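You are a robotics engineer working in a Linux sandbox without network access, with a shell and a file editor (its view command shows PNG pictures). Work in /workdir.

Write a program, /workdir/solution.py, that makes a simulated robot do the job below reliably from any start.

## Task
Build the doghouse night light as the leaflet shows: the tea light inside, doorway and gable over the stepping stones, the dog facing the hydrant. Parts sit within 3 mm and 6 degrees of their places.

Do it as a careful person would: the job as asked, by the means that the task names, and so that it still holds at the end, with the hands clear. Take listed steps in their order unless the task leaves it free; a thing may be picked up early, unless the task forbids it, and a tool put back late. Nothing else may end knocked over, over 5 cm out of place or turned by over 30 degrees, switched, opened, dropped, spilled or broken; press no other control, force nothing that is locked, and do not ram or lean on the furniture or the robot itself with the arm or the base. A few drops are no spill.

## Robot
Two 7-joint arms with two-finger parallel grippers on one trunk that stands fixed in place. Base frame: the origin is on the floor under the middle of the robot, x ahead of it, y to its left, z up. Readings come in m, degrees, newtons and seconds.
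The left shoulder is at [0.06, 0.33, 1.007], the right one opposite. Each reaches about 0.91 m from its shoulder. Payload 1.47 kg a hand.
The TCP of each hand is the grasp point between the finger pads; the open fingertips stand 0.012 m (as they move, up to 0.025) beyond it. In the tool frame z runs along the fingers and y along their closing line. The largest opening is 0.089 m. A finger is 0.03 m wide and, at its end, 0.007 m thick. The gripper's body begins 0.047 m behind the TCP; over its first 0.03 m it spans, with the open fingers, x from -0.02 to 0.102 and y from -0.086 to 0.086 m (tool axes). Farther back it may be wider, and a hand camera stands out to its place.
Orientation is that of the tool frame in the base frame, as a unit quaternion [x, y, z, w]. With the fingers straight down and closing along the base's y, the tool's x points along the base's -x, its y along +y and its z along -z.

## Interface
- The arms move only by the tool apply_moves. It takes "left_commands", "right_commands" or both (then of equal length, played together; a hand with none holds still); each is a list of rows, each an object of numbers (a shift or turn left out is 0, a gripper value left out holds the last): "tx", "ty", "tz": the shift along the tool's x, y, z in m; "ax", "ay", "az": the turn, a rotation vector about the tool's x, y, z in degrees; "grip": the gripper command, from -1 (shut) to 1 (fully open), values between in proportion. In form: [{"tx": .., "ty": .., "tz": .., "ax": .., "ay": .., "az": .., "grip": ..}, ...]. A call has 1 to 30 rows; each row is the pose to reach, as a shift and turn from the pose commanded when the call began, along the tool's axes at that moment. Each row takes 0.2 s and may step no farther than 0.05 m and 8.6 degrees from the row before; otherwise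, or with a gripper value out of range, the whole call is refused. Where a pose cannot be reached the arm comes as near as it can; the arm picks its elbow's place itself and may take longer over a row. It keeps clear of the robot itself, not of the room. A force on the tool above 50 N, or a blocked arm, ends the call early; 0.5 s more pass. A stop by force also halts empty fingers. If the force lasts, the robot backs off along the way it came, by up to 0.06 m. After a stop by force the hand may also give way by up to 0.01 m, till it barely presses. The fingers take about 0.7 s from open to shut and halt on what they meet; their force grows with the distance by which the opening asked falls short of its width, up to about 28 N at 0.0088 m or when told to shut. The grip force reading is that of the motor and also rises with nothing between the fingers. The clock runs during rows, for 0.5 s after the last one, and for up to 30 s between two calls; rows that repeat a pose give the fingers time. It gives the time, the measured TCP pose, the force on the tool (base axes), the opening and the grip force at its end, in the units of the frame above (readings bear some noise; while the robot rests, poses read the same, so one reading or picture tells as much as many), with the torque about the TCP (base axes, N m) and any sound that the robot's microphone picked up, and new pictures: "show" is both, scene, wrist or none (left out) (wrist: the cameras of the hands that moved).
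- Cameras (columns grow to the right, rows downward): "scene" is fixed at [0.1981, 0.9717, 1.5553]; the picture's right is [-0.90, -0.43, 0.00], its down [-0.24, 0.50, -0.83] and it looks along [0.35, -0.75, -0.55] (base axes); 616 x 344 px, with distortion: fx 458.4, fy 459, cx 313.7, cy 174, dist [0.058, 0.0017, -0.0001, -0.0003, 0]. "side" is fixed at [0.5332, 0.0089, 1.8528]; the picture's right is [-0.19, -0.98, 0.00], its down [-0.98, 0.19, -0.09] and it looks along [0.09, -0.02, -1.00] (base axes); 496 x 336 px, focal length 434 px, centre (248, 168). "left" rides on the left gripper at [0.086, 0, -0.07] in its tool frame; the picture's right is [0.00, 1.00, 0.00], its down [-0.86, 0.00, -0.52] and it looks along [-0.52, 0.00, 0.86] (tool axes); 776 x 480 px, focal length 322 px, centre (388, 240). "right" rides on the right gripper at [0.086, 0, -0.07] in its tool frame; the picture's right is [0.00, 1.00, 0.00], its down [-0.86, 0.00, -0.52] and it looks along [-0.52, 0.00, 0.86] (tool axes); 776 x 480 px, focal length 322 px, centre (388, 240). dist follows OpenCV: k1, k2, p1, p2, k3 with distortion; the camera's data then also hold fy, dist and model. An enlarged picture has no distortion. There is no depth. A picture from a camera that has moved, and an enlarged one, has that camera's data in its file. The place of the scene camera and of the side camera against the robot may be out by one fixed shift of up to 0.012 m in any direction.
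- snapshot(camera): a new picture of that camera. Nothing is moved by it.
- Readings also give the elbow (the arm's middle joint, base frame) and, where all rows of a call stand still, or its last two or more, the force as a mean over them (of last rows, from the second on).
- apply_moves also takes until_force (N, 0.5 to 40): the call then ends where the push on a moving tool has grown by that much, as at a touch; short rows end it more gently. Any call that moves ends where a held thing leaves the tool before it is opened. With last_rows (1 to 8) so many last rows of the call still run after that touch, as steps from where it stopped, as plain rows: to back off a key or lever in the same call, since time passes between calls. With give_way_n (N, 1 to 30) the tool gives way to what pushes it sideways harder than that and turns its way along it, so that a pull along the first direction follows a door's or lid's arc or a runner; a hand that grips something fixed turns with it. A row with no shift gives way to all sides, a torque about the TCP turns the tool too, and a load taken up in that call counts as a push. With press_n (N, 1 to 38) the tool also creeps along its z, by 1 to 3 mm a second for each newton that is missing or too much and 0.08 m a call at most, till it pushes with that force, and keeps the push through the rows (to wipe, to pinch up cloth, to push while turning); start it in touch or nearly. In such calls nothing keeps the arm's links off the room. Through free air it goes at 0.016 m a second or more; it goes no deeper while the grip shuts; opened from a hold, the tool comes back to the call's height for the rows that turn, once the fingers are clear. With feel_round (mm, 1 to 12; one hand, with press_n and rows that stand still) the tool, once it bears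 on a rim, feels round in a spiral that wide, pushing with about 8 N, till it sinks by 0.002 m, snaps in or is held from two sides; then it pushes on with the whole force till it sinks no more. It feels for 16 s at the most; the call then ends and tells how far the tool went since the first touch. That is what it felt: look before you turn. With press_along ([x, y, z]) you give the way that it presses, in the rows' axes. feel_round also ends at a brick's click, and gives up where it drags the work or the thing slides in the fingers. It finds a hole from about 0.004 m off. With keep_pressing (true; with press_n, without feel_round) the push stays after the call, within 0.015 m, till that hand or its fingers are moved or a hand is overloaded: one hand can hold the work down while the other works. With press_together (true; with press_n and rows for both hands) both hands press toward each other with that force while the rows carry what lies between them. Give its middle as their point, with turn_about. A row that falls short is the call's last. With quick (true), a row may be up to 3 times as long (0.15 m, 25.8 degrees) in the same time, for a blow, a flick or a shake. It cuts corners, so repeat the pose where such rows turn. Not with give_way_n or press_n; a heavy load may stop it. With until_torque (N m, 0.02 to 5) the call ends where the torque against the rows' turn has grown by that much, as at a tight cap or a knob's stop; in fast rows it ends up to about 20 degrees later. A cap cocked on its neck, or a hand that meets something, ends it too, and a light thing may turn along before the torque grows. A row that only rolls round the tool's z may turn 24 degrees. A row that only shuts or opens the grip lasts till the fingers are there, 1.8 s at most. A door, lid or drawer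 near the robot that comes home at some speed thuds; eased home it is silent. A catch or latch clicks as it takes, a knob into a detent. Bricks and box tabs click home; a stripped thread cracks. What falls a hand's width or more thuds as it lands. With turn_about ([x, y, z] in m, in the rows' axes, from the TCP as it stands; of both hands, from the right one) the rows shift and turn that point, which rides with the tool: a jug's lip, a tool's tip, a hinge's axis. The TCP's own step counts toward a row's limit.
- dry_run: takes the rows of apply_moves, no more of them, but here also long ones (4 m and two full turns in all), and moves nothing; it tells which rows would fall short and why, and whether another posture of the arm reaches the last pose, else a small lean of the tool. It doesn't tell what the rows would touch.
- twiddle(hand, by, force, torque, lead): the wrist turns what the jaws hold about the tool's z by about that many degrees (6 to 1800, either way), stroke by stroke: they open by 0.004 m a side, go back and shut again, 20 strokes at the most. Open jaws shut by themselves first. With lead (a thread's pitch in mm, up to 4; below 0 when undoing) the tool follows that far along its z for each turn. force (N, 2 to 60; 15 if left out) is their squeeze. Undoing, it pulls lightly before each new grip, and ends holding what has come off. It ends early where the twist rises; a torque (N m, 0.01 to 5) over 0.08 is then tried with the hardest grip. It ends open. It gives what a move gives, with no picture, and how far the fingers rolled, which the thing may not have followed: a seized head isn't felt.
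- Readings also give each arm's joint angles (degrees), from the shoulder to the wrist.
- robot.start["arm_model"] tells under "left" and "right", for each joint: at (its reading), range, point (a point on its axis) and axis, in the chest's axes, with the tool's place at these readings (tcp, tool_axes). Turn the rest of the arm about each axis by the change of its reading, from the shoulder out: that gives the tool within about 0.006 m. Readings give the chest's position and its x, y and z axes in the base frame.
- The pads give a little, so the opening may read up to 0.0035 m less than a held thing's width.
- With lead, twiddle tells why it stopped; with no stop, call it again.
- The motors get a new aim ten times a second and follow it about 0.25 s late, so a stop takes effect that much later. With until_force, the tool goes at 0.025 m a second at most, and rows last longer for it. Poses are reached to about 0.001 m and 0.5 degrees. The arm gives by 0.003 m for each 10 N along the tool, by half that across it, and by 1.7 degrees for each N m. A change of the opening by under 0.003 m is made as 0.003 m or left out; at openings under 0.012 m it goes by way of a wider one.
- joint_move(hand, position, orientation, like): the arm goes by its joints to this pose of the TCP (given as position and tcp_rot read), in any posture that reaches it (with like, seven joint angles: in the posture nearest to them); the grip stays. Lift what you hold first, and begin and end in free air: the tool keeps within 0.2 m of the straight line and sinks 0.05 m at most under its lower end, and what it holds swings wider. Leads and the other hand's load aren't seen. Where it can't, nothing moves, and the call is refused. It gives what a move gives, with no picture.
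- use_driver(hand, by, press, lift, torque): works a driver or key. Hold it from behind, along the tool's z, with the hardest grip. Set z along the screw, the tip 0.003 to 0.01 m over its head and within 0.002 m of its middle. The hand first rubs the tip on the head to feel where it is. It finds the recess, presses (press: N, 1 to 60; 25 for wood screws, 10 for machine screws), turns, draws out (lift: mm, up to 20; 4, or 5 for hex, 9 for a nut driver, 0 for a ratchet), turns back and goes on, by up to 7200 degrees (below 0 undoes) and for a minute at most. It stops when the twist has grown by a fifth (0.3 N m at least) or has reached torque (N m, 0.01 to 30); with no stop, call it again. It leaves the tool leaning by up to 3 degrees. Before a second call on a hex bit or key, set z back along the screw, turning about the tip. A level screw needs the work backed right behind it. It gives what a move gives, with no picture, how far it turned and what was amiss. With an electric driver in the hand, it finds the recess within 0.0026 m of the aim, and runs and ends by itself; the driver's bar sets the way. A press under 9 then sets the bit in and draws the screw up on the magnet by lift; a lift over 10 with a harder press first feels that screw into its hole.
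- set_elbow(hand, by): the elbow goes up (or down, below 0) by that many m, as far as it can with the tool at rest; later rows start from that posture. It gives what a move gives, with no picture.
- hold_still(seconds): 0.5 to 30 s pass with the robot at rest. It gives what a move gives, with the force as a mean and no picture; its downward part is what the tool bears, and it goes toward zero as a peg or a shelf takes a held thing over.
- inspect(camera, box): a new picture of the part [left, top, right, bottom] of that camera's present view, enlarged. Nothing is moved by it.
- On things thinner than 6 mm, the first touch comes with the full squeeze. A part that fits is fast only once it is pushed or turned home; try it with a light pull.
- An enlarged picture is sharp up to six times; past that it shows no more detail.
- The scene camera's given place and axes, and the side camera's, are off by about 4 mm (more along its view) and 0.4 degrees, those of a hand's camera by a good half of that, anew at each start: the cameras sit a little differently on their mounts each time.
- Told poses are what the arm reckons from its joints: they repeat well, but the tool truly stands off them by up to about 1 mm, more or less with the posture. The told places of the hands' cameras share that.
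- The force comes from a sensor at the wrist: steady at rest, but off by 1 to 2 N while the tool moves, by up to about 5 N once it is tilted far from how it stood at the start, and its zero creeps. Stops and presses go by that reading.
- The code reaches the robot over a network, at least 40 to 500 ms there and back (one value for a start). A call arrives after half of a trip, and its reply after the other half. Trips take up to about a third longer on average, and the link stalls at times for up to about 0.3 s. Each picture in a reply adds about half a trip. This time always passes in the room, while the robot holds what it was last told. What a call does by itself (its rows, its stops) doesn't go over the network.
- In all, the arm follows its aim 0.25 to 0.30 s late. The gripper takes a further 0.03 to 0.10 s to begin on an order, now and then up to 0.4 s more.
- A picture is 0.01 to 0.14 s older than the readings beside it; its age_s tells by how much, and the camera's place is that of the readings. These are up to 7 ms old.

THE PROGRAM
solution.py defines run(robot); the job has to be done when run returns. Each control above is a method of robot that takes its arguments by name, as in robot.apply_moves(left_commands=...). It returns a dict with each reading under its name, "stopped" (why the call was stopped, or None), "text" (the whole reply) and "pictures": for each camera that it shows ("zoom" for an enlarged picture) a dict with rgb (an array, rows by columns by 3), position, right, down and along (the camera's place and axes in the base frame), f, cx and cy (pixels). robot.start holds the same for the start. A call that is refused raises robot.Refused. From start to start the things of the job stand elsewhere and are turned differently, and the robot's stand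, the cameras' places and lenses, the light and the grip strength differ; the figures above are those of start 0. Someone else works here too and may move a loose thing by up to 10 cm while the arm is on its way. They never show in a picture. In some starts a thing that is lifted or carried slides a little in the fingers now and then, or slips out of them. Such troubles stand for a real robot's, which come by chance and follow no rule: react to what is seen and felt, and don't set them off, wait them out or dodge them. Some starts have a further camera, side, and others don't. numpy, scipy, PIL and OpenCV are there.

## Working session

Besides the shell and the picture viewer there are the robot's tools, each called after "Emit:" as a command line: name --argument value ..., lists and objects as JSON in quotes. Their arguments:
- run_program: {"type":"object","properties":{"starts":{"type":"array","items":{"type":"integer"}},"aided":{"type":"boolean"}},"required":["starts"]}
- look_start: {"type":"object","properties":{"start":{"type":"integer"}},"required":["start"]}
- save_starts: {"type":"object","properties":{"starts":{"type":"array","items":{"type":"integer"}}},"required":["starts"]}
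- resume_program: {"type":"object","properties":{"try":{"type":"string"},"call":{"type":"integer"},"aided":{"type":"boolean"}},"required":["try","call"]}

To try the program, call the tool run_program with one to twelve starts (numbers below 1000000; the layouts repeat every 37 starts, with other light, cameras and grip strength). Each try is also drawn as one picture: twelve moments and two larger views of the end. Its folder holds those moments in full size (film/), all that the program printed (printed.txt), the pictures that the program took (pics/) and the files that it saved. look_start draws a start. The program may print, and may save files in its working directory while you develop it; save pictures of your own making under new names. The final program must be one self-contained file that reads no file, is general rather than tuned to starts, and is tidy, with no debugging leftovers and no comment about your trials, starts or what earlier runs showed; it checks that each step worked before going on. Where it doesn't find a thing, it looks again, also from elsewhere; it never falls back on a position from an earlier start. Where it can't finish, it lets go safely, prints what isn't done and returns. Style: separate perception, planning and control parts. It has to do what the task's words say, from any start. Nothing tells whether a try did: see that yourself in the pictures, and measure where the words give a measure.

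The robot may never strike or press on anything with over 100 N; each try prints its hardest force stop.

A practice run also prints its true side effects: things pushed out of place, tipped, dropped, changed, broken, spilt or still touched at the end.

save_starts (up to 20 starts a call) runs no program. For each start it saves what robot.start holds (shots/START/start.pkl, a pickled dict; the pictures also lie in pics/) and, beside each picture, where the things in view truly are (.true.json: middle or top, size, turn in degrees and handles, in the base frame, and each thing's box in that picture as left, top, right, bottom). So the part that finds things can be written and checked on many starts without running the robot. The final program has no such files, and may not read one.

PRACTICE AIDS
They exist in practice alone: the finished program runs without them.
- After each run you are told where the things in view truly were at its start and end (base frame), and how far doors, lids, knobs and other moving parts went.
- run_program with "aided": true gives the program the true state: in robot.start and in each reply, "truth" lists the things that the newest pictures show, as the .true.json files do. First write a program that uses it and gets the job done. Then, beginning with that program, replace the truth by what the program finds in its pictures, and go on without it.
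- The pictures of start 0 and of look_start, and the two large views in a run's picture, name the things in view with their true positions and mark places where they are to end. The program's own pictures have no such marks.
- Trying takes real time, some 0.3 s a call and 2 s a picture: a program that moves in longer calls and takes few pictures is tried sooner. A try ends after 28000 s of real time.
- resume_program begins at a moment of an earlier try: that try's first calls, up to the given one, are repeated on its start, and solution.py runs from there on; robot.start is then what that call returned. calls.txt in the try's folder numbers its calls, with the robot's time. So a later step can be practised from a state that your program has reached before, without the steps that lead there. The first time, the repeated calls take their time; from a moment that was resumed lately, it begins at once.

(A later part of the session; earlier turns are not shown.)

```bash
cd /workdir && grep -vE "sweep|park| open " runs/014_start4/log.txt | cut -c1-200 | grep -A14 -B3 TROUBLE | sed 's/the force on the tool changed.*//; s/cams.*//'
```

```text
[127 335s]   review [('house post', '(-0.02 -0.62 -0.21 | -0.18 0.06 -0.39) 0.89')] cam (-0.12 -1.30 -0.07 | -0.13 0.11 0.02)
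[136 360s]   held True d (-0.54 -0.69 0.54 | -0.26 -0.42 0.07) credit 0.65 
[137 363s]    cmd right 6 {'until_force': 8} False F [ 0.3 -0.2  0.6] stopped in row 4 (right hand): 
[137 363s] TROUBLE stopped in row 4 (right hand): 
[137 363s] RECOVER
[138 367s]    cmd right 15 {} False F [-0.9  0.7  3.2] None
[141 370s]   held True d (-0.95 0.06 -0.72 | 0.30 2.18 0.42) credit 0.65 
[142 373s]    cmd right 3 {'until_force': 8} False F [-0.1  0.2  6.6] None
[144 373s]   held True d (-2.34 0.49 -0.01 | -0.28 1.83 0.27) credit 0.65 
[145 375s]    cmd right 5 {'until_force': 8} False F [ 0.5 -0.1  0.8] stopped in row 4 (right hand): 
[145 375s] TROUBLE stopped in row 4 (right hand): 
[148 378s]   held True d (-5.61 7.72 -16.95 | 6.79 4.90 0.55) credit 0.91 
[151 382s]   held True d (0.34 -0.93 1.27 | 0.10 0.21 -0.17) credit 0.92 
[153 389s]    cmd right 13 {'until_force': 5.0} False F [-0.7 -0.4  3. ] None
[157 393s]   seated True arm said (0.77 0.45 -0.97 | -0.02 0.27 -0.01) seen (0.63 -0.73 -0.16 | 0.01 0.08 -0.35) credit 0.90
[157 393s] TAKE house post right at [96, -246, 23] w18 lean 0/0 cost 2.5 -> seat [-40, -35, 0]
[159 399s]   review [('house post', '(-0.17 0.44 -0.49 | -0.11 0.11 -0.34) 0.88'), ('roof', '(0.57 0.69 -0.47 | 0.00 0.18 -0.01) 0.96')] cam (-0.71 -0.21 0.01 | 0.02 0.06 -0.03)
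[168 422s]   held True d (0.12 -0.77 -1.06 | -0.04 0.53 -0.10) credit 0.89 
[170 429s]    cmd right 14 {'until_force': 5.0} False F [-0.3 -0.2  0.6] stopped in row 14 (right hand): 
[174 434s]   seated True arm said (-0.14 -0.40 0.17 | -0.19 -0.13 -0.01) seen (0.18 -0.08 0.09 | 0.03 0.01 -0.15) credit 0.92
[174 434s] TAKE window wall left at [90, 150, 14] w5 lean 0/0 cost 1.9 -> seat [35, 2, 0]
[177 441s]   review [('window wall', '(0.19 -0.00 -0.28 | -0.12 -0.11 -0.10) 0.96')] cam (0.47 0.33 0.39 | -0.06 0.01 -0.01)
[186 464s]   held True d (0.81 -0.78 -0.02 | 0.10 0.01 -0.12) credit 0.64 
[189 477s]    cmd left 10 {'until_force': 5.0} False F [-0.4  0.5  0.5] stopped in row 10 (left hand): 
[193 481s]   seated True arm said (0.05 -0.89 0.12 | 0.09 -0.21 0.26) seen (-0.39 -0.71 0.33 | -0.37 -0.09 0.35) credit 0.97
[193 481s] TAKE window wall left at [90, 245, 14] w5 lean 0/0 cost 2.4 -> seat [-2, 40, 0]
[195 487s]   review [('window wall', '(0.19 -0.00 -0.26 | -0.25 -0.42 0.08) 0.96')] cam (0.78 -0.03 0.30 | -0.05 -0.02 -0.01)
[200 498s]    cmd right 20 {} False F [0.6 0.3 0.1] stopped in row 9 (left hand): the held thing left the tool; the commanded pose is now the measured one
[201 501s] TROUBLE the right arm was stopped on its way: stopped in row 9 (left hand): the held thing left the tool; the commanded pose is now the measured one
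[201 501s] RECOVER
[203 508s] TROUBLE it slipped out of the jaws
[203 508s] RECOVER
[209 523s] search 1s [('window wall', ([89, 245, 14], 3, np.float64(0.93)))]
[212 529s] study window wall 2 [89, 244, 14] tilt 3 moved 0.5 0deg credit 0.96
[212 529s] TAKE window wall left at [90, 340, 15] w5 lean 0/0 cost 2.4 -> seat [-2, 40, 0]
[215 536s]   review [('window wall', '(-0.30 -0.11 -0.73 | 0.02 -0.59 -0.07) 0.97')] cam (0.67 -1.75 -0.87 | 0.08 -0.06 -0.01)
[224 562s]   held True d (-0.66 0.33 -3.18 | -0.00 3.54 0.00) credit 0.81 
[227 565s]   held True d (0.11 -0.22 -0.00 | 0.02 -0.03 0.09) credit 0.80 
[230 578s]    cmd left 10 {'until_force': 5.0} False F [-0.5  0.8  1. ] stopped in row 10 (left hand): 
[234 582s]   seated True arm said (0.44 0.51 0.33 | 0.42 -0.16 -0.27) seen (0.02 0.61 0.14 | 0.47 0.23 -0.11) credit 0.88
[234 582s] TAKE window wall left at [89, 244, 14] w5 lean 3/0 cost 2.5 -> seat [-2, -35, 0]
[236 588s]   review [('window wall', '(-1.01 0.15 0.07 | 0.17 -1.03 -0.21) 0.96')] cam (0.48 -0.18 0.31 | 0.02 0.04 0.07)
[245 612s]   held True d (-0.67 0.26 -0.45 | 0.13 0.75 -0.03) credit 0.65 
[248 624s]    cmd left 10 {'until_force': 5.0} False F [-0.5  0.5  0.6] stopped in row 10 (left hand): 
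[252 629s]   seated True arm said (0.55 0.15 0.26 | 0.16 0.07 -0.18) seen (0.34 0.42 0.14 | 0.37 0.20 0.17) credit 0.72
--
[371 922s] TAKE roof right at [-8, -240, 10] w16 lean 0/0 cost 2.9 -> seat [-2, 3, 66]
[375 936s]   review [('roof', '(-0.00 -0.19 0.17 | -0.03 0.17 -0.04) 0.93')] cam (0.10 0.03 0.30 | -0.05 0.04 -0.01)
[380 946s]    cmd right 25 {} False F [-0.3  0.   0.6] stopped in row 5 (right hand): the held thing left the tool; the commanded pose is now the measured one
[381 949s] TROUBLE the right arm was stopped on its way: stopped in row 5 (right hand): the held thing left the tool; the commanded pose is now the measured one
[381 949s] RECOVER
[387 962s] search 1s [('roof', ([-5, -237, 10], 0, np.float64(0.96)))]
[393 988s] study roof 2 [-5, -237, 10] tilt 0 moved 0.3 0deg credit 0.95
[393 988s] TAKE roof right at [-5, -237, 10] w16 lean 0/0 cost 3.0 -> seat [-2, 3, 66]
[397 1000s]   review [('roof', '(0.00 0.24 0.25 | -0.14 -0.24 -0.04) 0.91')] cam (0.06 -0.08 -0.50 | 0.02 -0.12 -0.08)
[405 1018s]   held True d (-0.05 1.20 0.77 | 0.35 -0.14 0.05) credit 0.95 
[407 1025s]    cmd right 10 {'until_force': 5.0} False F [-0.8 -0.3  3.4] None
[411 1029s]   seated True arm said (0.05 0.70 0.28 | 0.15 0.06 0.12) seen (0.10 0.55 0.11 | 0.09 0.02 0.18) credit 0.94
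[411 1029s] TAKE bone sign left at [-85, 340, 1] w12 lean 0/0 cost 2.6 -> seat [-2, 2, 119]
[414 1036s]   review [('bone sign', '(-0.35 0.34 -0.26 | 0.07 0.88 -0.21) 0.67')] cam (0.72 1.14 1.28 | 0.03 -0.06 -0.01)
[423 1059s]   held True d (-2.01 0.53 -0.52 | 0.02 1.48 0.02) credit 0.65 
[426 1062s]   held True d (-2.62 -0.50 1.29 | 0.07 0.89 0.49) credit 0.67 
[428 1069s]    cmd left 13 {'until_force': 5.0} False F [-0.6  0.6  0.8] stopped in row 13 (left hand): 
[432 1072s]   seated True arm said (-0.22 -0.49 0.37 | 0.00 -0.05 -0.03) seen (-0.23 -0.12 0.18 | -0.09 -0.13 -0.90) credit 0.84
--
[470 1177s]    cmd left 5 {'until_force': 13.0} False F [-5.5 -0.4 10.4] None
[471 1180s]    aim None 2.5s
[472 1180s]   held True d (1.00 0.22 1.43 | 0.57 1.48 -0.09) credit 0.52 
[472 1180s] TROUBLE no room for the fingers with this hold
[472 1180s] RECOVER
[472 1180s] TROUBLE the left arm finds no way
[472 1180s] TROUBLE the left arm finds no way
[473 1186s]    cmd left 16 {'until_force': 3} False F [-0.5  0.5  0.2] stopped in row 6 (left hand): 
[481 1208s] study dog 2 [-75, -63, 12] tilt 0 moved 9.5 2deg credit 0.73
[481 1208s] TAKE hydrant right at [188, -404, -7] w21 lean 15/15 cost 10.0 -> seat [-75, -120, 0]
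[484 1217s]   review [('hydrant', '(-0.51 -0.25 -0.11 | 0.09 0.10 -0.39) 0.84')] cam (-0.33 0.23 1.03 | -0.06 0.06 -0.01)
[492 1238s]   held True d (0.05 0.74 -0.48 | 1.03 0.86 -0.69) credit 0.76 
[495 1242s]   held True d (-0.13 0.35 0.02 | 0.15 0.25 -0.66) credit 0.81 
[497 1247s]    cmd right 13 {'until_force': 5.0} False F [-0.4 -0.2  1.4] stopped in row 9 (right hand): 
[501 1254s]   held True d (-0.21 -0.16 0.01 | -0.36 0.23 -0.46) credit 0.79 
[503 1261s]    cmd right 13 {'until_force': 6.0} False F [-0.8  0.   1.3] stopped in row 13 (right hand): 
[507 1265s]   seated True arm said (0.02 0.38 0.44 | 0.07 -0.39 0.24) seen (-0.10 0.13 0.24 | -0.17 0.19 -0.08) credit 0.78
```

```bash
cd /workdir && grep -E "TAKE|TROUBLE|search|study|seated|held" runs/014_start25/log.txt | cut -c1-200 | sed 's/the force on the tool changed.*//; s/cams.*//' | awk -F'[][ ]' '$2<130 || $2>340'
```

```text
[28 69s] search 23s [('roof', ([-100, -421, 10], 0, np.float64(0.86))), ('tea light', ([161, -401, -10], 1, np.float64(0.71))), ('tree', ([56, -481, 11], 1, np.float64(0.84))), ('hydrant', ([163, -202
[53 166s] search 3s [('dog', ([-57, 462, -25], 90, np.float64(0.56)))]
[57 189s] study tea light 2 [161, -400, -12] tilt 0 moved 1.3 1deg credit 0.84
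[61 199s] study fence post 2 [184, -288, -4] tilt 0 moved 3.6 0deg credit 0.79
[65 209s] study fence post 2 [157, -141, -4] tilt 0 moved 2.4 1deg credit 0.81
[69 219s] study roof 2 [-100, -421, 10] tilt 0 moved 0.3 1deg credit 0.95
[73 230s] study tree 2 [56, -481, 11] tilt 0 moved 0.7 0deg credit 0.90
[77 239s] study dog 2 [-57, 462, -24] tilt 90 moved 0.9 1deg credit 0.77
[81 250s] study hydrant 2 [163, -203, -8] tilt 0 moved 2.3 110deg credit 0.83
[81 250s] TAKE tea light right at [161, -400, -12] w38 lean 0/0 cost 5.2 -> seat [-3, 3, -4]
[90 273s]   held True d (3.24 -3.11 4.72 | -0.31 -1.06 -1.68) credit 0.70 
[90 273s] TROUBLE no room for the fingers with this hold
[94 284s]   held True d (-0.07 -0.57 0.10 | -0.79 -0.07 0.39) credit 0.64 
[104 309s] study tea light 2 [-44, -220, 2] tilt 1 moved 2.0 1deg credit 0.50
[104 309s] TAKE tea light left at [-44, -220, 2] w38 lean 1/0 cost 5.1 -> seat [-3, 3, -4]
[115 334s]   held True d (-1.94 0.56 -1.41 | 0.94 0.46 0.62) credit 0.73 
[121 343s]   seated True arm said (0.62 -0.07 0.28 | 0.11 0.05 -0.33) seen (0.56 0.29 -0.34 | 1.46 0.46 -1.06) credit 0.92
[121 343s] TAKE house post right at [95, -195, 23] w18 lean 15/15 cost 3.6 -> seat [35, 40, 0]
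[346 818s]   held True d (-0.16 0.02 0.36 | 0.05 -0.36 -0.02) credit 0.80 
[352 828s]   seated True arm said (0.33 -0.05 1.16 | -0.28 0.42 -0.05) seen (0.30 0.18 0.10 | 0.03 0.09 -0.07) credit 0.75
[352 828s] TAKE picket fence left at [5, 245, -1] w5 lean 0/0 cost 2.5 -> seat [35, -72, 0]
[363 856s]   held True d (-0.60 0.61 -12.60 | 0.95 -0.30 -0.62) credit 0.40 
[366 860s]   held True d (-0.01 0.22 1.30 | 0.07 -1.80 -0.19) credit 0.54 
[373 877s]   seated True arm said (-0.59 -0.58 -0.34 | 0.04 0.11 -0.14) seen (-0.74 -0.59 0.16 | -0.43 0.35 0.17) credit 0.79
[373 877s] TAKE picket fence left at [-86, 150, -1] w5 lean 1/0 cost 2.6 -> seat [-40, -72, 0]
[380 894s]    cmd right 22 {} False F [-0.1 -0.7  0. ] stopped in row 16 (left hand): the held thing left the tool; the commanded pose is now the measured one
[381 896s] TROUBLE the right arm was stopped on its way: stopped in row 16 (left hand): the held thing left the tool; the commanded pose is now the measured one
[384 908s] TROUBLE it slipped out of the jaws
[389 919s] search 1s [('picket fence', ([-85, 150, -1], 0, np.float64(0.62)))]
[393 930s] study picket fence 2 [-85, 150, -1] tilt 0 moved 0.5 0deg credit 0.83
[393 930s] TAKE picket fence left at [5, 340, -1] w5 lean 0/0 cost 2.8 -> seat [-40, -72, 0]
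[406 963s]   held True d (0.58 -0.21 1.02 | -0.50 -1.33 -0.15) credit 0.53 
[409 967s]   held True d (-0.23 -0.16 -0.37 | -0.09 0.01 0.13) credit 0.53 
[416 984s]   seated True arm said (-0.20 0.02 0.24 | 0.10 0.17 0.20) seen (-0.35 -0.53 -0.15 | -1.35 0.10 -0.15) credit 0.70
[416 984s] TAKE picket fence left at [-85, 150, -1] w5 lean 0/0 cost 2.9 -> seat [-3, -110, 0]
[426 1006s]   held True d (-3.84 0.48 0.72 | -0.02 1.35 0.11) credit 0.91 
[429 1008s]   held True d (-0.13 0.32 0.19 | -0.20 0.26 0.33) credit 0.91 
[435 1020s]   seated True arm said (-0.15 -0.03 0.12 | 0.14 -0.31 -0.25) seen (-0.08 -0.03 -0.04 | 0.39 -0.13 -0.46) credit 0.91
[435 1020s] TAKE roof right at [-100, -421, 10] w16 lean 0/0 cost 3.1 -> seat [-3, 2, 66]
[447 1051s]   held True d (1.77 -2.32 -0.11 | -0.63 -0.15 0.11) credit 0.69 
[450 1053s]   held True d (-0.04 0.13 -0.38 | 0.05 -0.02 0.01) credit 0.93 
[456 1062s]   seated True arm said (-0.53 0.44 0.23 | 0.41 0.16 -0.20) seen (-0.23 0.54 0.03 | -0.01 -0.10 -0.06) credit 0.93
[456 1062s] TAKE bone sign left at [-84, 340, 1] w12 lean 4/0 cost 3.1 -> seat [-2, 3, 119]
[468 1091s]   held True d (-0.81 0.54 -1.09 | 0.34 5.72 -0.14) credit 0.68 
[471 1094s]   held True d (3.77 -0.30 4.27 | 0.74 -2.86 0.04) credit 0.72 
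[474 1096s]   held True d (-0.57 0.44 -0.36 | 0.43 -0.07 0.16) credit 0.62 
[480 1106s]   seated True arm said (-0.84 -0.10 0.02 | -0.37 0.21 0.20) seen (-0.10 0.19 0.21 | 0.20 -0.31 0.04) credit 0.86
[480 1106s] TAKE tree right at [56, -481, 11] w34 lean 15/15 cost 3.8 -> seat [-3, -79, 0]
[489 1130s]    cmd right 21 {} False F [ 0.4 -0.7 -0.8] stopped in row 9 (right hand): the held thing left the tool; the commanded pose is now the measured one
[490 1132s] TROUBLE the right arm was stopped on its way: stopped in row 9 (right hand): the held thing left the tool; the commanded pose is now the measured one
[496 1146s] search 1s [('tree', ([34, -325, -3], 90, np.float64(0.82)))]
[500 1157s] study tree 2 [34, -325, -4] tilt 90 moved 0.7 0deg credit 0.86
[500 1157s] TAKE tree left at [34, -325, -4] w34 lean 30/60 cost 9.5 -> seat [-3, -79, 0]
[512 1187s]   held True d (-0.54 -0.47 0.15 | 0.42 0.08 2.95) credit 0.54 
[515 1191s]   held True d (-3.42 0.27 0.33 | 0.50 0.35 -0.04) credit 0.52 
[518 1195s]   held True d (1.85 0.04 4.80 | -0.28 0.19 7.67) credit 0.40 
[518 1195s] TROUBLE no room for the fingers with this hold
[524 1220s]   held True d (-2.66 -0.70 -5.40 | 0.20 0.79 -0.17) credit 0.65 
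[531 1235s]   held True d (-3.40 0.22 4.24 | -0.40 -2.57 -0.73) credit 0.48 
[534 1238s]   held True d (0.23 -0.56 -0.70 | 0.67 0.20 0.14) credit 0.47 
[540 1248s]   seated True arm said (-0.62 -0.27 0.15 | 0.27 0.27 -0.10) seen (0.15 -0.27 -0.80 | 0.63 0.32 -2.03) credit 0.78
[540 1248s] TAKE tree right at [5, -356, 24] w34 lean 14/15 cost 3.5 -> seat [-3, -79, 0]
[552 1278s]   held True d (1.24 -0.57 1.99 | -2.05 -0.13 -1.55) credit 0.62 
[552 1278s] TROUBLE no room for the fingers with this hold
[557 1293s]   held True d (-0.81 -1.14 0.10 | -0.35 -0.47 -0.42) credit 0.82 
[563 1303s]   seated True arm said (-0.24 0.03 -0.01 | -0.04 0.23 -0.31) seen (-0.27 -0.12 -0.09 | 0.03 0.25 0.13) credit 0.92
[563 1303s] TAKE tree right at [5, -357, 25] w34 lean 15/15 cost 3.5 -> seat [-3, -79, 0]
[574 1334s]   held True d (-0.55 0.48 1.47 | -0.14 1.72 -8.30) credit 0.31 
[577 1338s]   held True d (-0.24 -0.03 0.48 | -0.46 0.12 -27.20) credit 0.34 
[577 1338s] TROUBLE no room for the fingers with this hold
[582 1356s]   held True d (2.03 1.86 -6.17 | 4.35 0.50 -3.16) credit 0.76 
[585 1358s]   held True d (0.11 -1.34 -2.31 | 1.05 -0.35 -0.98) credit 0.78 
[588 1360s]   held True d (-0.12 0.06 1.19 | -0.82 0.21 -0.02) credit 0.80 
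[594 1370s]   seated True arm said (1.14 -0.09 -2.66 | -0.09 -0.51 0.07) seen (-0.16 -0.14 -1.16 | -0.02 0.00 0.92) credit 0.93
[594 1370s] TAKE tree right at [5, -357, 24] w34 lean 15/15 cost 3.8 -> seat [-3, -79, 0]
[605 1398s]   held True d (1.22 0.07 1.80 | -0.46 -0.34 0.66) credit 0.42 
[605 1398s] TROUBLE no room for the fingers with this hold
[609 1409s]   held True d (-0.93 -0.03 -1.80 | 1.41 0.47 -0.05) credit 0.88 
[612 1411s]   held True d (1.21 0.21 -4.44 | 1.99 -0.63 -0.64) credit 0.81 
[618 1420s]   seated True arm said (0.85 0.48 -3.16 | 0.23 -0.10 0.35) seen (-0.30 0.29 -1.23 | 1.04 0.24 2.37) credit 0.91
[618 1420s] TAKE tree right at [5, -357, 24] w34 lean 15/15 cost 4.0 -> seat [-3, -79, 0]
[630 1456s]   held True d (-0.35 0.83 -8.63 | 1.55 0.99 -9.92) credit 0.38 
[633 1461s]   held True d (0.15 1.90 -0.69 | 1.11 -0.20 -5.56) credit 0.37 
[636 1465s]   held True d (-0.21 -0.43 -0.30 | 0.12 0.11 2.42) credit 0.40 
[643 1477s]   seated True arm said (0.47 1.01 -0.72 | 0.27 -0.21 -0.30) seen (-0.76 -0.73 -1.54 | -0.86 2.23 -1.38) credit 0.56
[643 1477s] TAKE dog left at [-57, 462, -24] w60 lean 30/30 cost 18.4 -> mat [-34, -214, -13]
[653 1511s]    cmd left 30 {} False F [-0.7  0.1 -0.5] stopped in row 20 (left hand): the held thing left the tool; the commanded pose is now the measured one
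[654 1513s] TROUBLE the left arm was stopped on its way: stopped in row 20 (left hand): the held thing left the tool; the commanded pose is now the measured one
[660 1528s] search 2s [('dog', ([-114, 269, -5], 78, np.float64(0.5)))]
[666 1549s] study dog 2 [-114, 269, -5] tilt 77 moved 0.1 1deg credit 0.71
[666 1549s] TAKE dog left at [-114, 269, -5] w60 lean 49/30 cost 20.9 -> rack [-85, 245, -5]
[679 1586s]   held True d (-1.26 0.30 0.56 | 1.49 -0.17 0.05) credit 0.78 
[685 1595s]   seated True arm said (0.64 -0.52 0.56 | -0.28 -0.08 -0.18) seen (0.74 -0.28 -0.53 | -0.24 -0.07 0.27) credit 0.79
[685 1595s] TAKE dog left at [-85, 249, 7] w14 lean 15/15 cost 4.3 -> seat [-75, -60, 0]
[688 1604s] TROUBLE the left arm was stopped on its way: the arm fell short
[688 1604s] TAKE dog left at [-85, 249, 7] w14 lean 0/0 cost 5.1 -> seat [-75, -60, 0]
[700 1643s]   held True d (4.09 -0.73 1.65 | 0.66 -0.78 -0.40) credit 0.66 
[703 1646s]   held True d (0.36 -0.42 0.16 | -0.58 -0.15 -0.02) credit 0.65 
[710 1660s]   held True d (0.57 0.20 -5.18 | 0.38 1.22 0.40) credit 0.59 
[710 1660s] TROUBLE no room for the fingers with this hold
[714 1674s] TROUBLE the right arm was stopped on its way: the arm fell short
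[719 1685s]   held True d (-0.19 -0.06 0.89 | 0.01 0.30 -0.17) credit 0.54 
[725 1696s]   seated True arm said (0.21 0.20 0.67 | -0.15 -0.54 -0.33) seen (1.36 -0.04 -0.32 | -0.47 -0.43 0.08) credit 0.76
[725 1696s] TAKE dog left at [-85, 241, 7] w14 lean 30/30 cost 4.1 -> seat [-75, -60, 0]
[735 1722s]   held True d (-0.41 -0.89 0.32 | 0.61 0.97 -0.00) credit 0.35 
[740 1735s]   seated False arm said (0.39 -0.04 0.98 | -0.20 -0.16 0.09) seen (2.72 -0.13 1.98 | 0.11 -0.33 -0.11) credit 0.72
[740 1735s] TROUBLE it does not sit right
[744 1744s] study dog 2 [-75, -63, 13] tilt 1 moved 3.3 1deg credit 0.69
[744 1744s] TAKE hydrant right at [160, -201, -7] w20 lean 30/30 cost 9.9 -> seat [-75, -120, 0]
[754 1771s] TROUBLE the jaws did not close on it
[759 1782s] study hydrant 2 LOST
[766 1800s] search 3s [('hydrant', ([146, -161, -24], 90, np.float64(0.51)))]
[770 1814s] study hydrant 2 [147, -160, -22] tilt 90 moved 2.7 14deg credit 0.83
[770 1814s] TROUBLE no way to get one to its place
[776 1834s] study hydrant 2 [145, -160, -22] tilt 90 moved 1.3 61deg credit 0.66
[776 1834s] TROUBLE no way to get one to its place
[780 1848s] study hydrant 2 [144, -162, -22] tilt 89 moved 3.0 92deg credit 0.65
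[780 1848s] TROUBLE no way to get one to its place
[785 1871s] study hydrant 2 [147, -160, -22] tilt 90 moved 3.5 31deg credit 0.83
[785 1871s] TROUBLE no way to get one to its place
[789 1885s] study hydrant 2 [144, -161, -24] tilt 93 moved 3.0 103deg credit 0.66
[789 1885s] TROUBLE no way to get one to its place
[792 1896s] study hydrant 2 [147, -160, -22] tilt 90 moved 3.0 102deg credit 0.84
[792 1896s] TROUBLE no way to get one to its place
[795 1907s] study hydrant 2 [145, -161, -24] tilt 93 moved 2.9 125deg credit 0.65
[795 1907s] TROUBLE no way to get one to its place
```

```bash
cd /workdir && cat src/e_scene.py src/i_arm.py
```

```text
# ======================================================================
# Perception: what is known of the table
# ======================================================================

CONVINCING, DOUBTFUL = 0.43, 0.27
CAMERA_SLACK = slack(0.8 * MM, 0.1)
SEATED_SLACK = slack((0.3 * MM, 0.3 * MM, 0.2 * MM), (0.12, 0.12, 1.5))


@dataclass(eq=False)
class Part(Body):
    """A part of the kit. Its pose is None while it is not known."""
    kind: Kind
    studied: bool = False
    last_seen: np.ndarray = None
    sought: bool = False
    failures: collections.Counter = field(default_factory=collections.Counter)

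    def put(self, T):
        """Takes a pose; a round part gets the turn about its axis that keeps its y axis level."""
        if T is not None and self.kind.folds == ROUND and abs(T[2, 2]) < 0.99:
            T = T @ turn(Z, heading(T[2, :2]))
        self.T = T


@dataclass(eq=False)
class Seat:
    """A place for a kind of part on a host, and how far the part slides in (0 where it is just laid down)."""
    kind: Kind
    host: Body
    local: np.ndarray
    depth: float

    @property
    def T(self):
        return self.host.T @ self.local

    def misfit(self, T):
        """How far (m, degrees) a part at T is from sitting here."""
        if self.kind.folds == ROUND:
            return np.linalg.norm(T[:3, 3] - self.T[:3, 3]), angle_between(T[:3, 2], self.T[:3, 2])
        return min((gap(self.T @ S, T) for S in self.kind.symmetries), key=lambda g: g[1])

    def holds(self, T):
        """Whether a part at T is home in this seat."""
        distance, angle = self.misfit(T)
        return distance < 2.4 * MM and angle < 5.3

    def engages(self, T):
        """Whether a part at T is in this seat, home or not."""
        x, y, z = carry(inverse(self.T), T[:3, 3])
        return np.hypot(x, y) < 3 * MM and -3 * MM < z < self.depth - MM and T[2, 2] > 0.97


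class Scene:
    def __init__(self, plate):
        self.plate = plate
        self.tray = Body(tray_shape(), plate.T @ TRAY_FROM_PLATE)
        self.table = Body(table_shape(), self.tray.T)
        sheet = leaflet_shape()
        room = np.vstack([carry(at(x, -20, TABLE_TOP, yaw), sheet.corners) for x in (185, 250) for yaw in (-15, 15)])
        self.leaflet = Body(Shape([(room / MM, "white")], spacing=20.0), self.tray.T)
        self.clutter = []
        self.parts = [Part(kind.shape, None, kind) for kind, _, _ in STEPS]
        self.racks = [Seat(kind, self.tray, T, depth * MM) for kind, T, depth in RACK_SEATS]
        self.seats = [Seat(kind, plate, T, depth * MM) for kind, T, depth in STEPS]
        roof = next(part for part in self.parts if part.kind is ROOF)
        sign = next(seat for seat in self.seats if seat.kind is BONE)
        sign.host, sign.local = roof, at(0, 0, 53)
        self.built = {}
        self.held = None
        self.rng = np.random.default_rng(0)
        self._fill_racks()

    @property
    def ground(self):
        return [self.table, self.tray, self.plate]

    def placed(self, *but):
        """The parts whose places are known, but for these and the one in a hand."""
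        return [p for p in self.parts if p.T is not None and p is not self.held and p not in but]

    def loose(self, *but):
        return [part for part in self.placed(*but) if part not in self.built.values()]

    def obstacles(self, *but):
        return [*self.ground, self.leaflet, *self.clutter, *self.placed(*but)]

    def near(self, point, distance, *but):
        return [part for part in self.placed(*but) if part.distance(point[None])[0] < distance]

    def evidence(self, views, *but):
        standing = self.placed(*but) + [p for p in [self.held] if p and p not in but]
        return [Evidence(view, self.ground, standing, [self.leaflet, *self.clutter]) for view in views]

    def grid(self, x, y, heights, step):
        """Points over a stretch of the table, which is given in millimetres on the tray."""
        axes = [np.linspace(low, high, round((high - low) / step) + 1) for low, high in (x, y)]
        return carry(self.tray.T, np.stack(np.meshgrid(*axes, heights), -1).reshape(-1, 3) * MM)

    def seats_for(self, part):
        """The seats that are there for a part's kind, but for those that other parts are in."""
        seats = [s for s in self.racks + self.seats if s.kind is part.kind and s.host.T is not None]
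        return [s for s in seats if not any(p.kind is part.kind and s.engages(p.T) for p in self.placed(part))]

    def seat_of(self, part):
        """The seat that a part is in, or else one that stands for the place where it lies."""
        depth = next((seat.depth for seat in self.seats_for(part) if seat.engages(part.T)), 0.0)
        return Seat(part.kind, part, np.eye(4), depth)

    def guides(self, seat):
        """The posts in whose grooves a wall or a fence runs."""
        posts = [p for p in self.built.values() if p.kind in (HOUSE_POST, FENCE_POST)]
        ends = carry(seat.T, np.outer((-HALF, HALF), X) * MM)
        found = [p for end in ends for p in posts if np.linalg.norm(p.T[:3, 3] - end) < 5 * MM]
        return found if len(found) == 2 and seat.depth > 0.02 else []

    def true_pose(self, seat):
        """The pose for a part in a seat; between posts it follows their grooves as they stand."""
        posts = self.guides(seat)
        if not posts:
            return seat.T
        mouths = []
        for post, side in zip(posts, (1, -1)):
            inward = np.round(side * seat.T[:3, 0] @ post.T[:3, :3])
            mouths.append(carry(inverse(seat.T) @ post.T, 7 * MM * inward + post.shape.high[2] * Z))
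        return seat.T @ shift(*np.mean(mouths, 0)[:2]) @ turn(Z, heading(mouths[1] - mouths[0]))

    def calibrate(self, views):
        """Fits plate, tray and racked parts to the first views; gives each hand's camera error and colour cast."""
        cameras = dict(view_slack=slack(0.7 * MM, 0.1), mount_slack=slack(3 * MM, 0.35))
        level = slack(4 * MM, (0.05, 0.05, 1))
        fit = Fit(views, {self.plate: level}, **cameras).run((8, 5, 3, 2))
        self.tray.T = self.plate.T @ TRAY_FROM_PLATE
        racked = self._fill_racks()
        fit = Fit(views, {self.plate: level, self.tray: level}, others=racked, **cameras).go_on_from(fit)
        fit.run((4, 3, 2, 1.2, 0.8))
        self.table.T = self.tray.T
        casts = {hand: colour_cast([v for v in views if v.hand == hand], [self.plate, self.tray])
                 for hand in {view.hand for view in views}}
        for view in views:
            view.cast = casts[view.hand]
        self.leaflet = fit_leaflet(views, self.tray) or self.leaflet
        self.review(views, self._fill_racks(), slack(0.5 * MM, 1))
        return {hand: (fit.twist(hand), cast) for hand, cast in casts.items()}

    def _fill_racks(self):
        for kind in RACKED:
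            for part, seat in zip([p for p in self.parts if p.kind is kind], [s for s in self.racks if s.kind is kind]):
                part.T, part.studied = seat.T, True
        return self.placed()

    def anchors(self, *but):
        return [self.plate, self.tray, *(part for part in self.built.values() if part not in but)]

    def anchor(self, views):
        """Sets the cameras of views right by the plate, the tray and what is built; gives that fit."""
        others = [part for part in self.parts if part.T is not None]
        return Fit(views, {}, self.anchors(), others, view_slack=CAMERA_SLACK).run((2, 1.3, 0.8, 0.6))

    def refit(self, views, cameras, free, reaches=(2, 1.2, 0.8, 0.5)):
        """Fits parts together with the cameras, going on from an anchoring fit."""
        others = [part for part in self.parts if part.T is not None]
        Fit(views, free, self.anchors(*free), others, view_slack=CAMERA_SLACK).go_on_from(cameras).run(reaches)

    def credit(self, views, part):
        return credit(self.evidence(views, part), part, self.obstacles(part))

    def forget(self, part):
        part.last_seen, part.T, part.studied, part.sought = part.T, None, False, False

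    def review(self, views, parts, give=slack(MM, 2)):
        """Refits the parts that show in the views, and forgets those that are not where they were; gives these."""
        gone = []
        for part in parts:
            others = self.obstacles(part)
            if edge_support(views, part, others)[1] > 3 * part.shape.radius:
                trial = Body(part.shape, part.T)
                Fit(views, {trial: give}, others=others).run((2, 1.2, 0.8, 0.6))
                if credit(self.evidence(views, part), trial, others, enough=3) > DOUBTFUL:
                    part.T = trial.T
                else:
                    gone.append(part)
        for part in gone:
            self.forget(part)
        return gone

    def search_all(self, views, points, parts):
        """Looks in the views for parts, near some points."""
        for part in parts:
            evidence, others, seats = self.evidence(views, part), self.obstacles(part), self.seats_for(part)
            best, body = 0.0, None
            if part.last_seen is not None:
                best, body = best_fit(evidence, part.shape, [part.last_seen], others, seats)
            free = points[np.min([o.distance(points) for o in others], 0) > MM]
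            for spot in itertools.islice(likely_spots(evidence, part.shape, free), 8):
                if best > 1.25 * CONVINCING:
                    break
                best, body = max((best, body), fit_at(evidence, part.kind, spot, others, seats, self.rng),
                                 key=lambda fit: fit[0])
            if best > CONVINCING:
                part.put(body.T)

    def study(self, views, part):
        """Settles the pose of a part from close views, or forgets the part if it is not there."""
        cameras = self.anchor(views)
        self.refit(views, cameras, {part: slack(3 * MM, 6)}, (3, 2, 1.2, 0.8))
        evidence, others, seats = self.evidence(views, part), self.obstacles(part), self.seats_for(part)
        starts = [part.T @ turn(Z, a) for a in part.kind.twirls or (0,)]
        best, body = max(best_fit(evidence, part.shape, starts, others, seats, (2, 1.2, 0.8, 0.6)),
                         fit_at(evidence, part.kind, part.middle, others, seats, self.rng), key=lambda fit: fit[0])
        if best < CONVINCING:
            return self.forget(part)
        part.put(body.T)
        part.studied = True

    def locate_held(self, views, cameras, tool, seat):
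        """Fits the held part, and the posts that are to guide it; tells whether it is found."""
        part, expected = self.held, self.held.T
        closing = np.abs(tool[:3, 1] @ part.T[:3, :3]) > 0.95
        flat = closing.any() and part.kind.folds in (2, 4)
        give = slack(np.where(closing, 0.6 * MM, 2 * MM), np.where(closing | (not flat), 3, 0.5))
        self.refit(views, cameras, {part: give, **{post: SEATED_SLACK for post in self.guides(seat)}})
        best = self.credit(views, part)
        if best < 1.4 * CONVINCING:
            evidence, fitted = self.evidence(views, part), part.T
            slid = climb(evidence, part.shape, poses_in_jaws(tool, expected, self.rng), self.rng)
            for T in distinct(slid, part.kind)[:3]:
                part.T = T
                self.refit(views, cameras, {part: slack(2 * MM, 4)})
                found = self.credit(views, part)
                if found > best + 0.03:
                    best, fitted = found, part.T
            part.T = fitted
            self.refit(views, cameras, {part: give}, (0.8, 0.5))
        if best < DOUBTFUL:
            part.T = expected
        return best >= DOUBTFUL

    def check_seated(self, views, part, seat):
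        """Fits a part that was just put into a seat, and tells whether it is home."""
        cameras = self.anchor(views)
        self.refit(views, cameras, {part: slack(1.5 * MM, 3)}, (3, 2, 1.2, 0.8, 0.5))
        part.studied = self.credit(views, part) > DOUBTFUL and seat.holds(part.T)
        if part.studied and part.kind in (HOUSE_POST, FENCE_POST):
            part.T = moved(align(part.T[:3, 2], Z) @ pose(rotation=part.T[:3, :3]), seat.T[:3, 3])
            self.refit(views, cameras, {part: SEATED_SLACK}, (1.0, 0.6, 0.5))
        return part.studied


# ======================================================================
# Control: one arm with its gripper and its camera
# ======================================================================

PICTURE_SIZE = np.array([776, 480])
ROW_KEYS = ("tx", "ty", "tz", "ax", "ay", "az")


class Trouble(Exception):
    """A step did not work out; the job may still go on in another way."""


class Arm:
    """told is the tool's pose as the joints tell it; T is that pose set right by the last picture."""

    def __init__(self, robot, side):
        self.robot, self.side = robot, side
        chest = pose(robot.start["chest position"], np.array(robot.start["chest axes"]).T)
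        self.chain = Chain(robot.start["arm_model"][side], chest)
        self.focal = robot.start["pictures"][side]["f"]
        outward = np.sign(self.chain.shoulder[1])
        self.home = moved(turn(Z, 20 * outward) @ shift(0.39, 0, 0.03), self.chain.shoulder) @ turn(X, 180) @ turn(Y, 15)
        self.home_q = self.chain.solve([self.home])[0][0]
        self.mount, self.cast, self.offset = np.zeros(6), 0.0, np.eye(4)
        self.load = self.grasp = self.width = None
        self.note(robot.start)

    @property
    def T(self):
        return self.offset @ self.told

    @property
    def camera(self):
        return nudge(self.T @ CAMERA_IN_TOOL, self.mount)

    def note(self, reply):
        if f"{self.side}_position" in reply:
            self.told = pose(reply[f"{self.side}_position"],
                             Rotation.from_quat(reply[f"{self.side}_tcp_rot"]).as_matrix())
            self.q = np.radians(reply[f"{self.side}_joint angles"])
            self.opening = reply[f"{self.side}_grip_width"]
        if self.load:
            self.load.T = self.T @ self.grasp
        return reply

    def trust(self, view):
        """Takes over the error that a fit has found in the pose of this arm's camera."""
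        self.offset = view.T @ inverse(view.told)

    def command(self, rows, **options):
        """Plays rows; tells why they were stopped, if they were."""
        return self.note(self.robot.apply_moves(**{f"{self.side}_commands": rows}, **options))["stopped"]

    def follow(self, poses, **options):
        """Moves the tool through poses, one to a row, in as few calls as the limits allow."""
        poses, reached = list(poses), self.T
        while poses:
            rows, last, start = [], np.zeros(6), reached
            while poses and len(rows) < 30:
                twist = twist_between(start, poses[0])
                if rows and np.linalg.norm(twist[3:] - last[3:]) > np.radians(8.5):
                    break
                rows.append(dict(zip(ROW_KEYS, map(float, np.r_[twist[:3], np.degrees(twist[3:])]))))
                last, reached = twist, poses.pop(0)
            stopped = self.command(rows, **options)
            if stopped:
                return stopped
            if gap(self.T, reached)[0] > 0.015:
                return "the arm fell short"
        return None

    def line(self, goal, step=4 * MM, **options):
        """Moves the tool straight to a pose, at most `step` metres a row, and lets it come to rest."""
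        twist = twist_between(self.T, goal)
        distance, angle = gap(self.T, goal)
        n = int(max(distance / step, angle / 2)) + 1
        return self.follow([nudge(self.T, twist * (k + 1) / n) for k in range(n)] + [goal], **options)

    def sweep(self, postures, goal):
        """Moves the tool along a planned path, starting and ending gently."""
        self.offset = np.eye(4)
        tools = np.concatenate([[self.T], self.chain.forward(postures[:-1])[0], [goal]])
        steps = np.array([twist_between(a, b) for a, b in zip(tools, tools[1:])])
        rows = np.maximum(np.linalg.norm(steps[:, :3], axis=1) / 0.04,
                          np.linalg.norm(steps[:, 3:], axis=1) / np.radians(7.5)) + 1e-6
        passed = np.r_[0, np.cumsum(rows)]
        count = np.arange(int(passed[-1]) + 6)
        speeds = np.minimum(1, 0.15 * np.minimum(count + 1, count[::-1] + 0.7) ** 1.2)
        poses = []
        for progress in np.cumsum(speeds) / speeds.sum() * passed[-1]:
            i = min(np.searchsorted(passed, progress, "right") - 1, len(steps) - 1)
            poses.append(nudge(tools[i], steps[i] * (progress - passed[i]) / rows[i]))
        return self.follow(poses + [goal, goal])

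    def unfold(self):
        """Goes home by its joints, which puts the elbow up; tells whether it could."""
        self.offset = np.eye(4)
        try:
            self.note(self.robot.joint_move(
                hand=self.side, position=self.home[:3, 3].tolist(), like=np.degrees(self.home_q).tolist(),
                orientation=Rotation.from_matrix(self.home[:3, :3]).as_quat().tolist()))
        except self.robot.Refused:
            return False
        return True

    def open_to(self, opening):
        self.command([{"grip": float(np.clip(2 * opening / 0.0888 - 1, -1, 1))}])

    def holds(self, width):
        """Whether the shut jaws stand as they do on a thing of this width."""
        return max(width - 4.5 * MM, 0.5 * width) < self.opening < width + 3 * MM

    def close_up(self, points, screens=()):
        """An enlarged view that holds these points."""
        local = carry(inverse(self.camera), np.asarray(points))
        pixels = PICTURE_SIZE / 2 + self.focal * local[:, :2] / np.maximum(local[:, 2:], 0.02)
        pixels = np.clip(pixels, 0, PICTURE_SIZE)
        half = PICTURE_SIZE / 2 * np.clip(np.max((np.ptp(pixels, axis=0) + 8) / PICTURE_SIZE), 1 / 6, 1)
        middle = np.clip((pixels.min(0) + pixels.max(0)) / 2, half, PICTURE_SIZE - half)
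        box = [int(v) for v in np.r_[middle - half, middle + half]]
        picture = self.note(self.robot.inspect(camera=self.side, box=box))["pictures"]["zoom"]
        axes = np.column_stack([picture[key] for key in ("right", "down", "along")])
        told = pose(picture["position"], Rotation.from_matrix(axes).as_matrix())
        fingers = Body(hand_shape(self.opening, as_screen=True), self.told)
        return View(picture, nudge(told, self.mount), self.side, [fingers, *screens], self.cast)


# ======================================================================
# Control: the two arms in the room
# ======================================================================

class Crew:
    """Moves the arms through free air, clear of the things on the table and of each other."""

    def __init__(self, robot):
        self.arms = [Arm(robot, "left"), Arm(robot, "right")]
        self.scene = None
        table = Shape([(box((330, 1300), 900, (700, 850)), "table"), (box((780, 1300), 500, (700, 1020)), "white")],
                      spacing=50.0)
        self.unseen = [Body(table, np.eye(4))]

    @property
    def obstacles(self):
        return self.scene.obstacles() if self.scene else self.unseen

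    def other(self, arm):
        return self.arms[arm is self.arms[0]]

    def unfold(self):
        for arm in sorted(self.arms, key=lambda arm: abs(arm.T[1, 3])):
            if not arm.unfold():
                self.park(arm)

    def travel(self, arm, goal, q, may_ask=True):
        """Brings a tool to a pose; the other arm is asked to go home if it is in the way. Tells whether a way was found."""
        other = self.other(arm)
        path = plan_path(arm, goal, q, self.obstacles, other)
        if path is None and may_ask and not other.load and self.park(other):
            path = plan_path(arm, goal, q, self.obstacles, other)
        stopped = path is not None and arm.sweep(path, goal)
        if stopped:
            arm.line(moved(arm.T, 0.03 * Z), until_force=10)
            raise Trouble(f"the {arm.side} arm was stopped on its way: {stopped}")
        return path is not None

    def park(self, arm):
        return gap(arm.T, arm.home)[0] > 0.02 and self.travel(arm, arm.home, arm.home_q, may_ask=False)

    def bring(self, arm, goal, q, postures):
        """Brings a tool to a pose, with room made for the postures that follow."""
        other = self.other(arm)
        if not arms_clear(arm, postures, other, other.q[None], 0.035).all():
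            self.park(other)
        if not (arms_clear(arm, postures, other, other.q[None], 0.01).all() and self.travel(arm, goal, q)):
            raise Trouble(f"the {arm.side} arm finds no way")

    def spread(self, arm, opening):
        """Sets the opening of an empty hand, after backing off till there is room for that."""
        if abs(arm.opening - opening) > 2 * MM:
            for back in (0.0, 0.02, 0.04, 0.06):
                if not collides(Body(hand_shape(opening), arm.T @ shift(z=-back)), self.obstacles, 3 * MM):
                    break
            if back:
                arm.line(arm.T @ shift(z=-back), step=0.01)
            arm.open_to(opening)

    def aim(self, outlook, arms, busy=None, through=()):
        """Brings the camera of one of the arms to a good place and gives that arm, or None.

        busy: postures that the other arm is about to take; it then stays where it is.
        """
        occluders = [body for body in self.obstacles if body not in through]
        if busy is not None:
            worker = self.other(arms[0])
            occluders.append(Body(hand_shape(worker.opening), worker.T))
        options, tries = outlook.viewpoints(arms, occluders), 0
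        for arm, tool, q in options[:600]:
            if busy is not None and not arms_clear(arm, q[None], worker, np.vstack([busy, worker.q]), 0.035)[0]:
                continue
            if q is arm.q:
                return arm
            if links_clear(arm, q[None], self.obstacles)[0] and hand_clear(arm, tool, self.obstacles, 0.02, SAFE_HEIGHT):
                if self.travel(arm, tool, q, may_ask=busy is None):
                    return arm
                tries += 1
                if tries > 8:
                    break
        return None

    def pictures(self, points, distance, elevations, arms=None, window=None, through=(), earlier=()):
        """Views of points, one from each of several sets of elevations, each from a new side."""
        views = []
        for steepness in elevations:
            outlook = Outlook(points, distance, steepness, [*earlier, *(view.eye for view in views)])
            arm = self.aim(outlook, arms or self.arms, through=through)
            if arm:
                views.append(arm.close_up(points if window is None else window))
        return views
```

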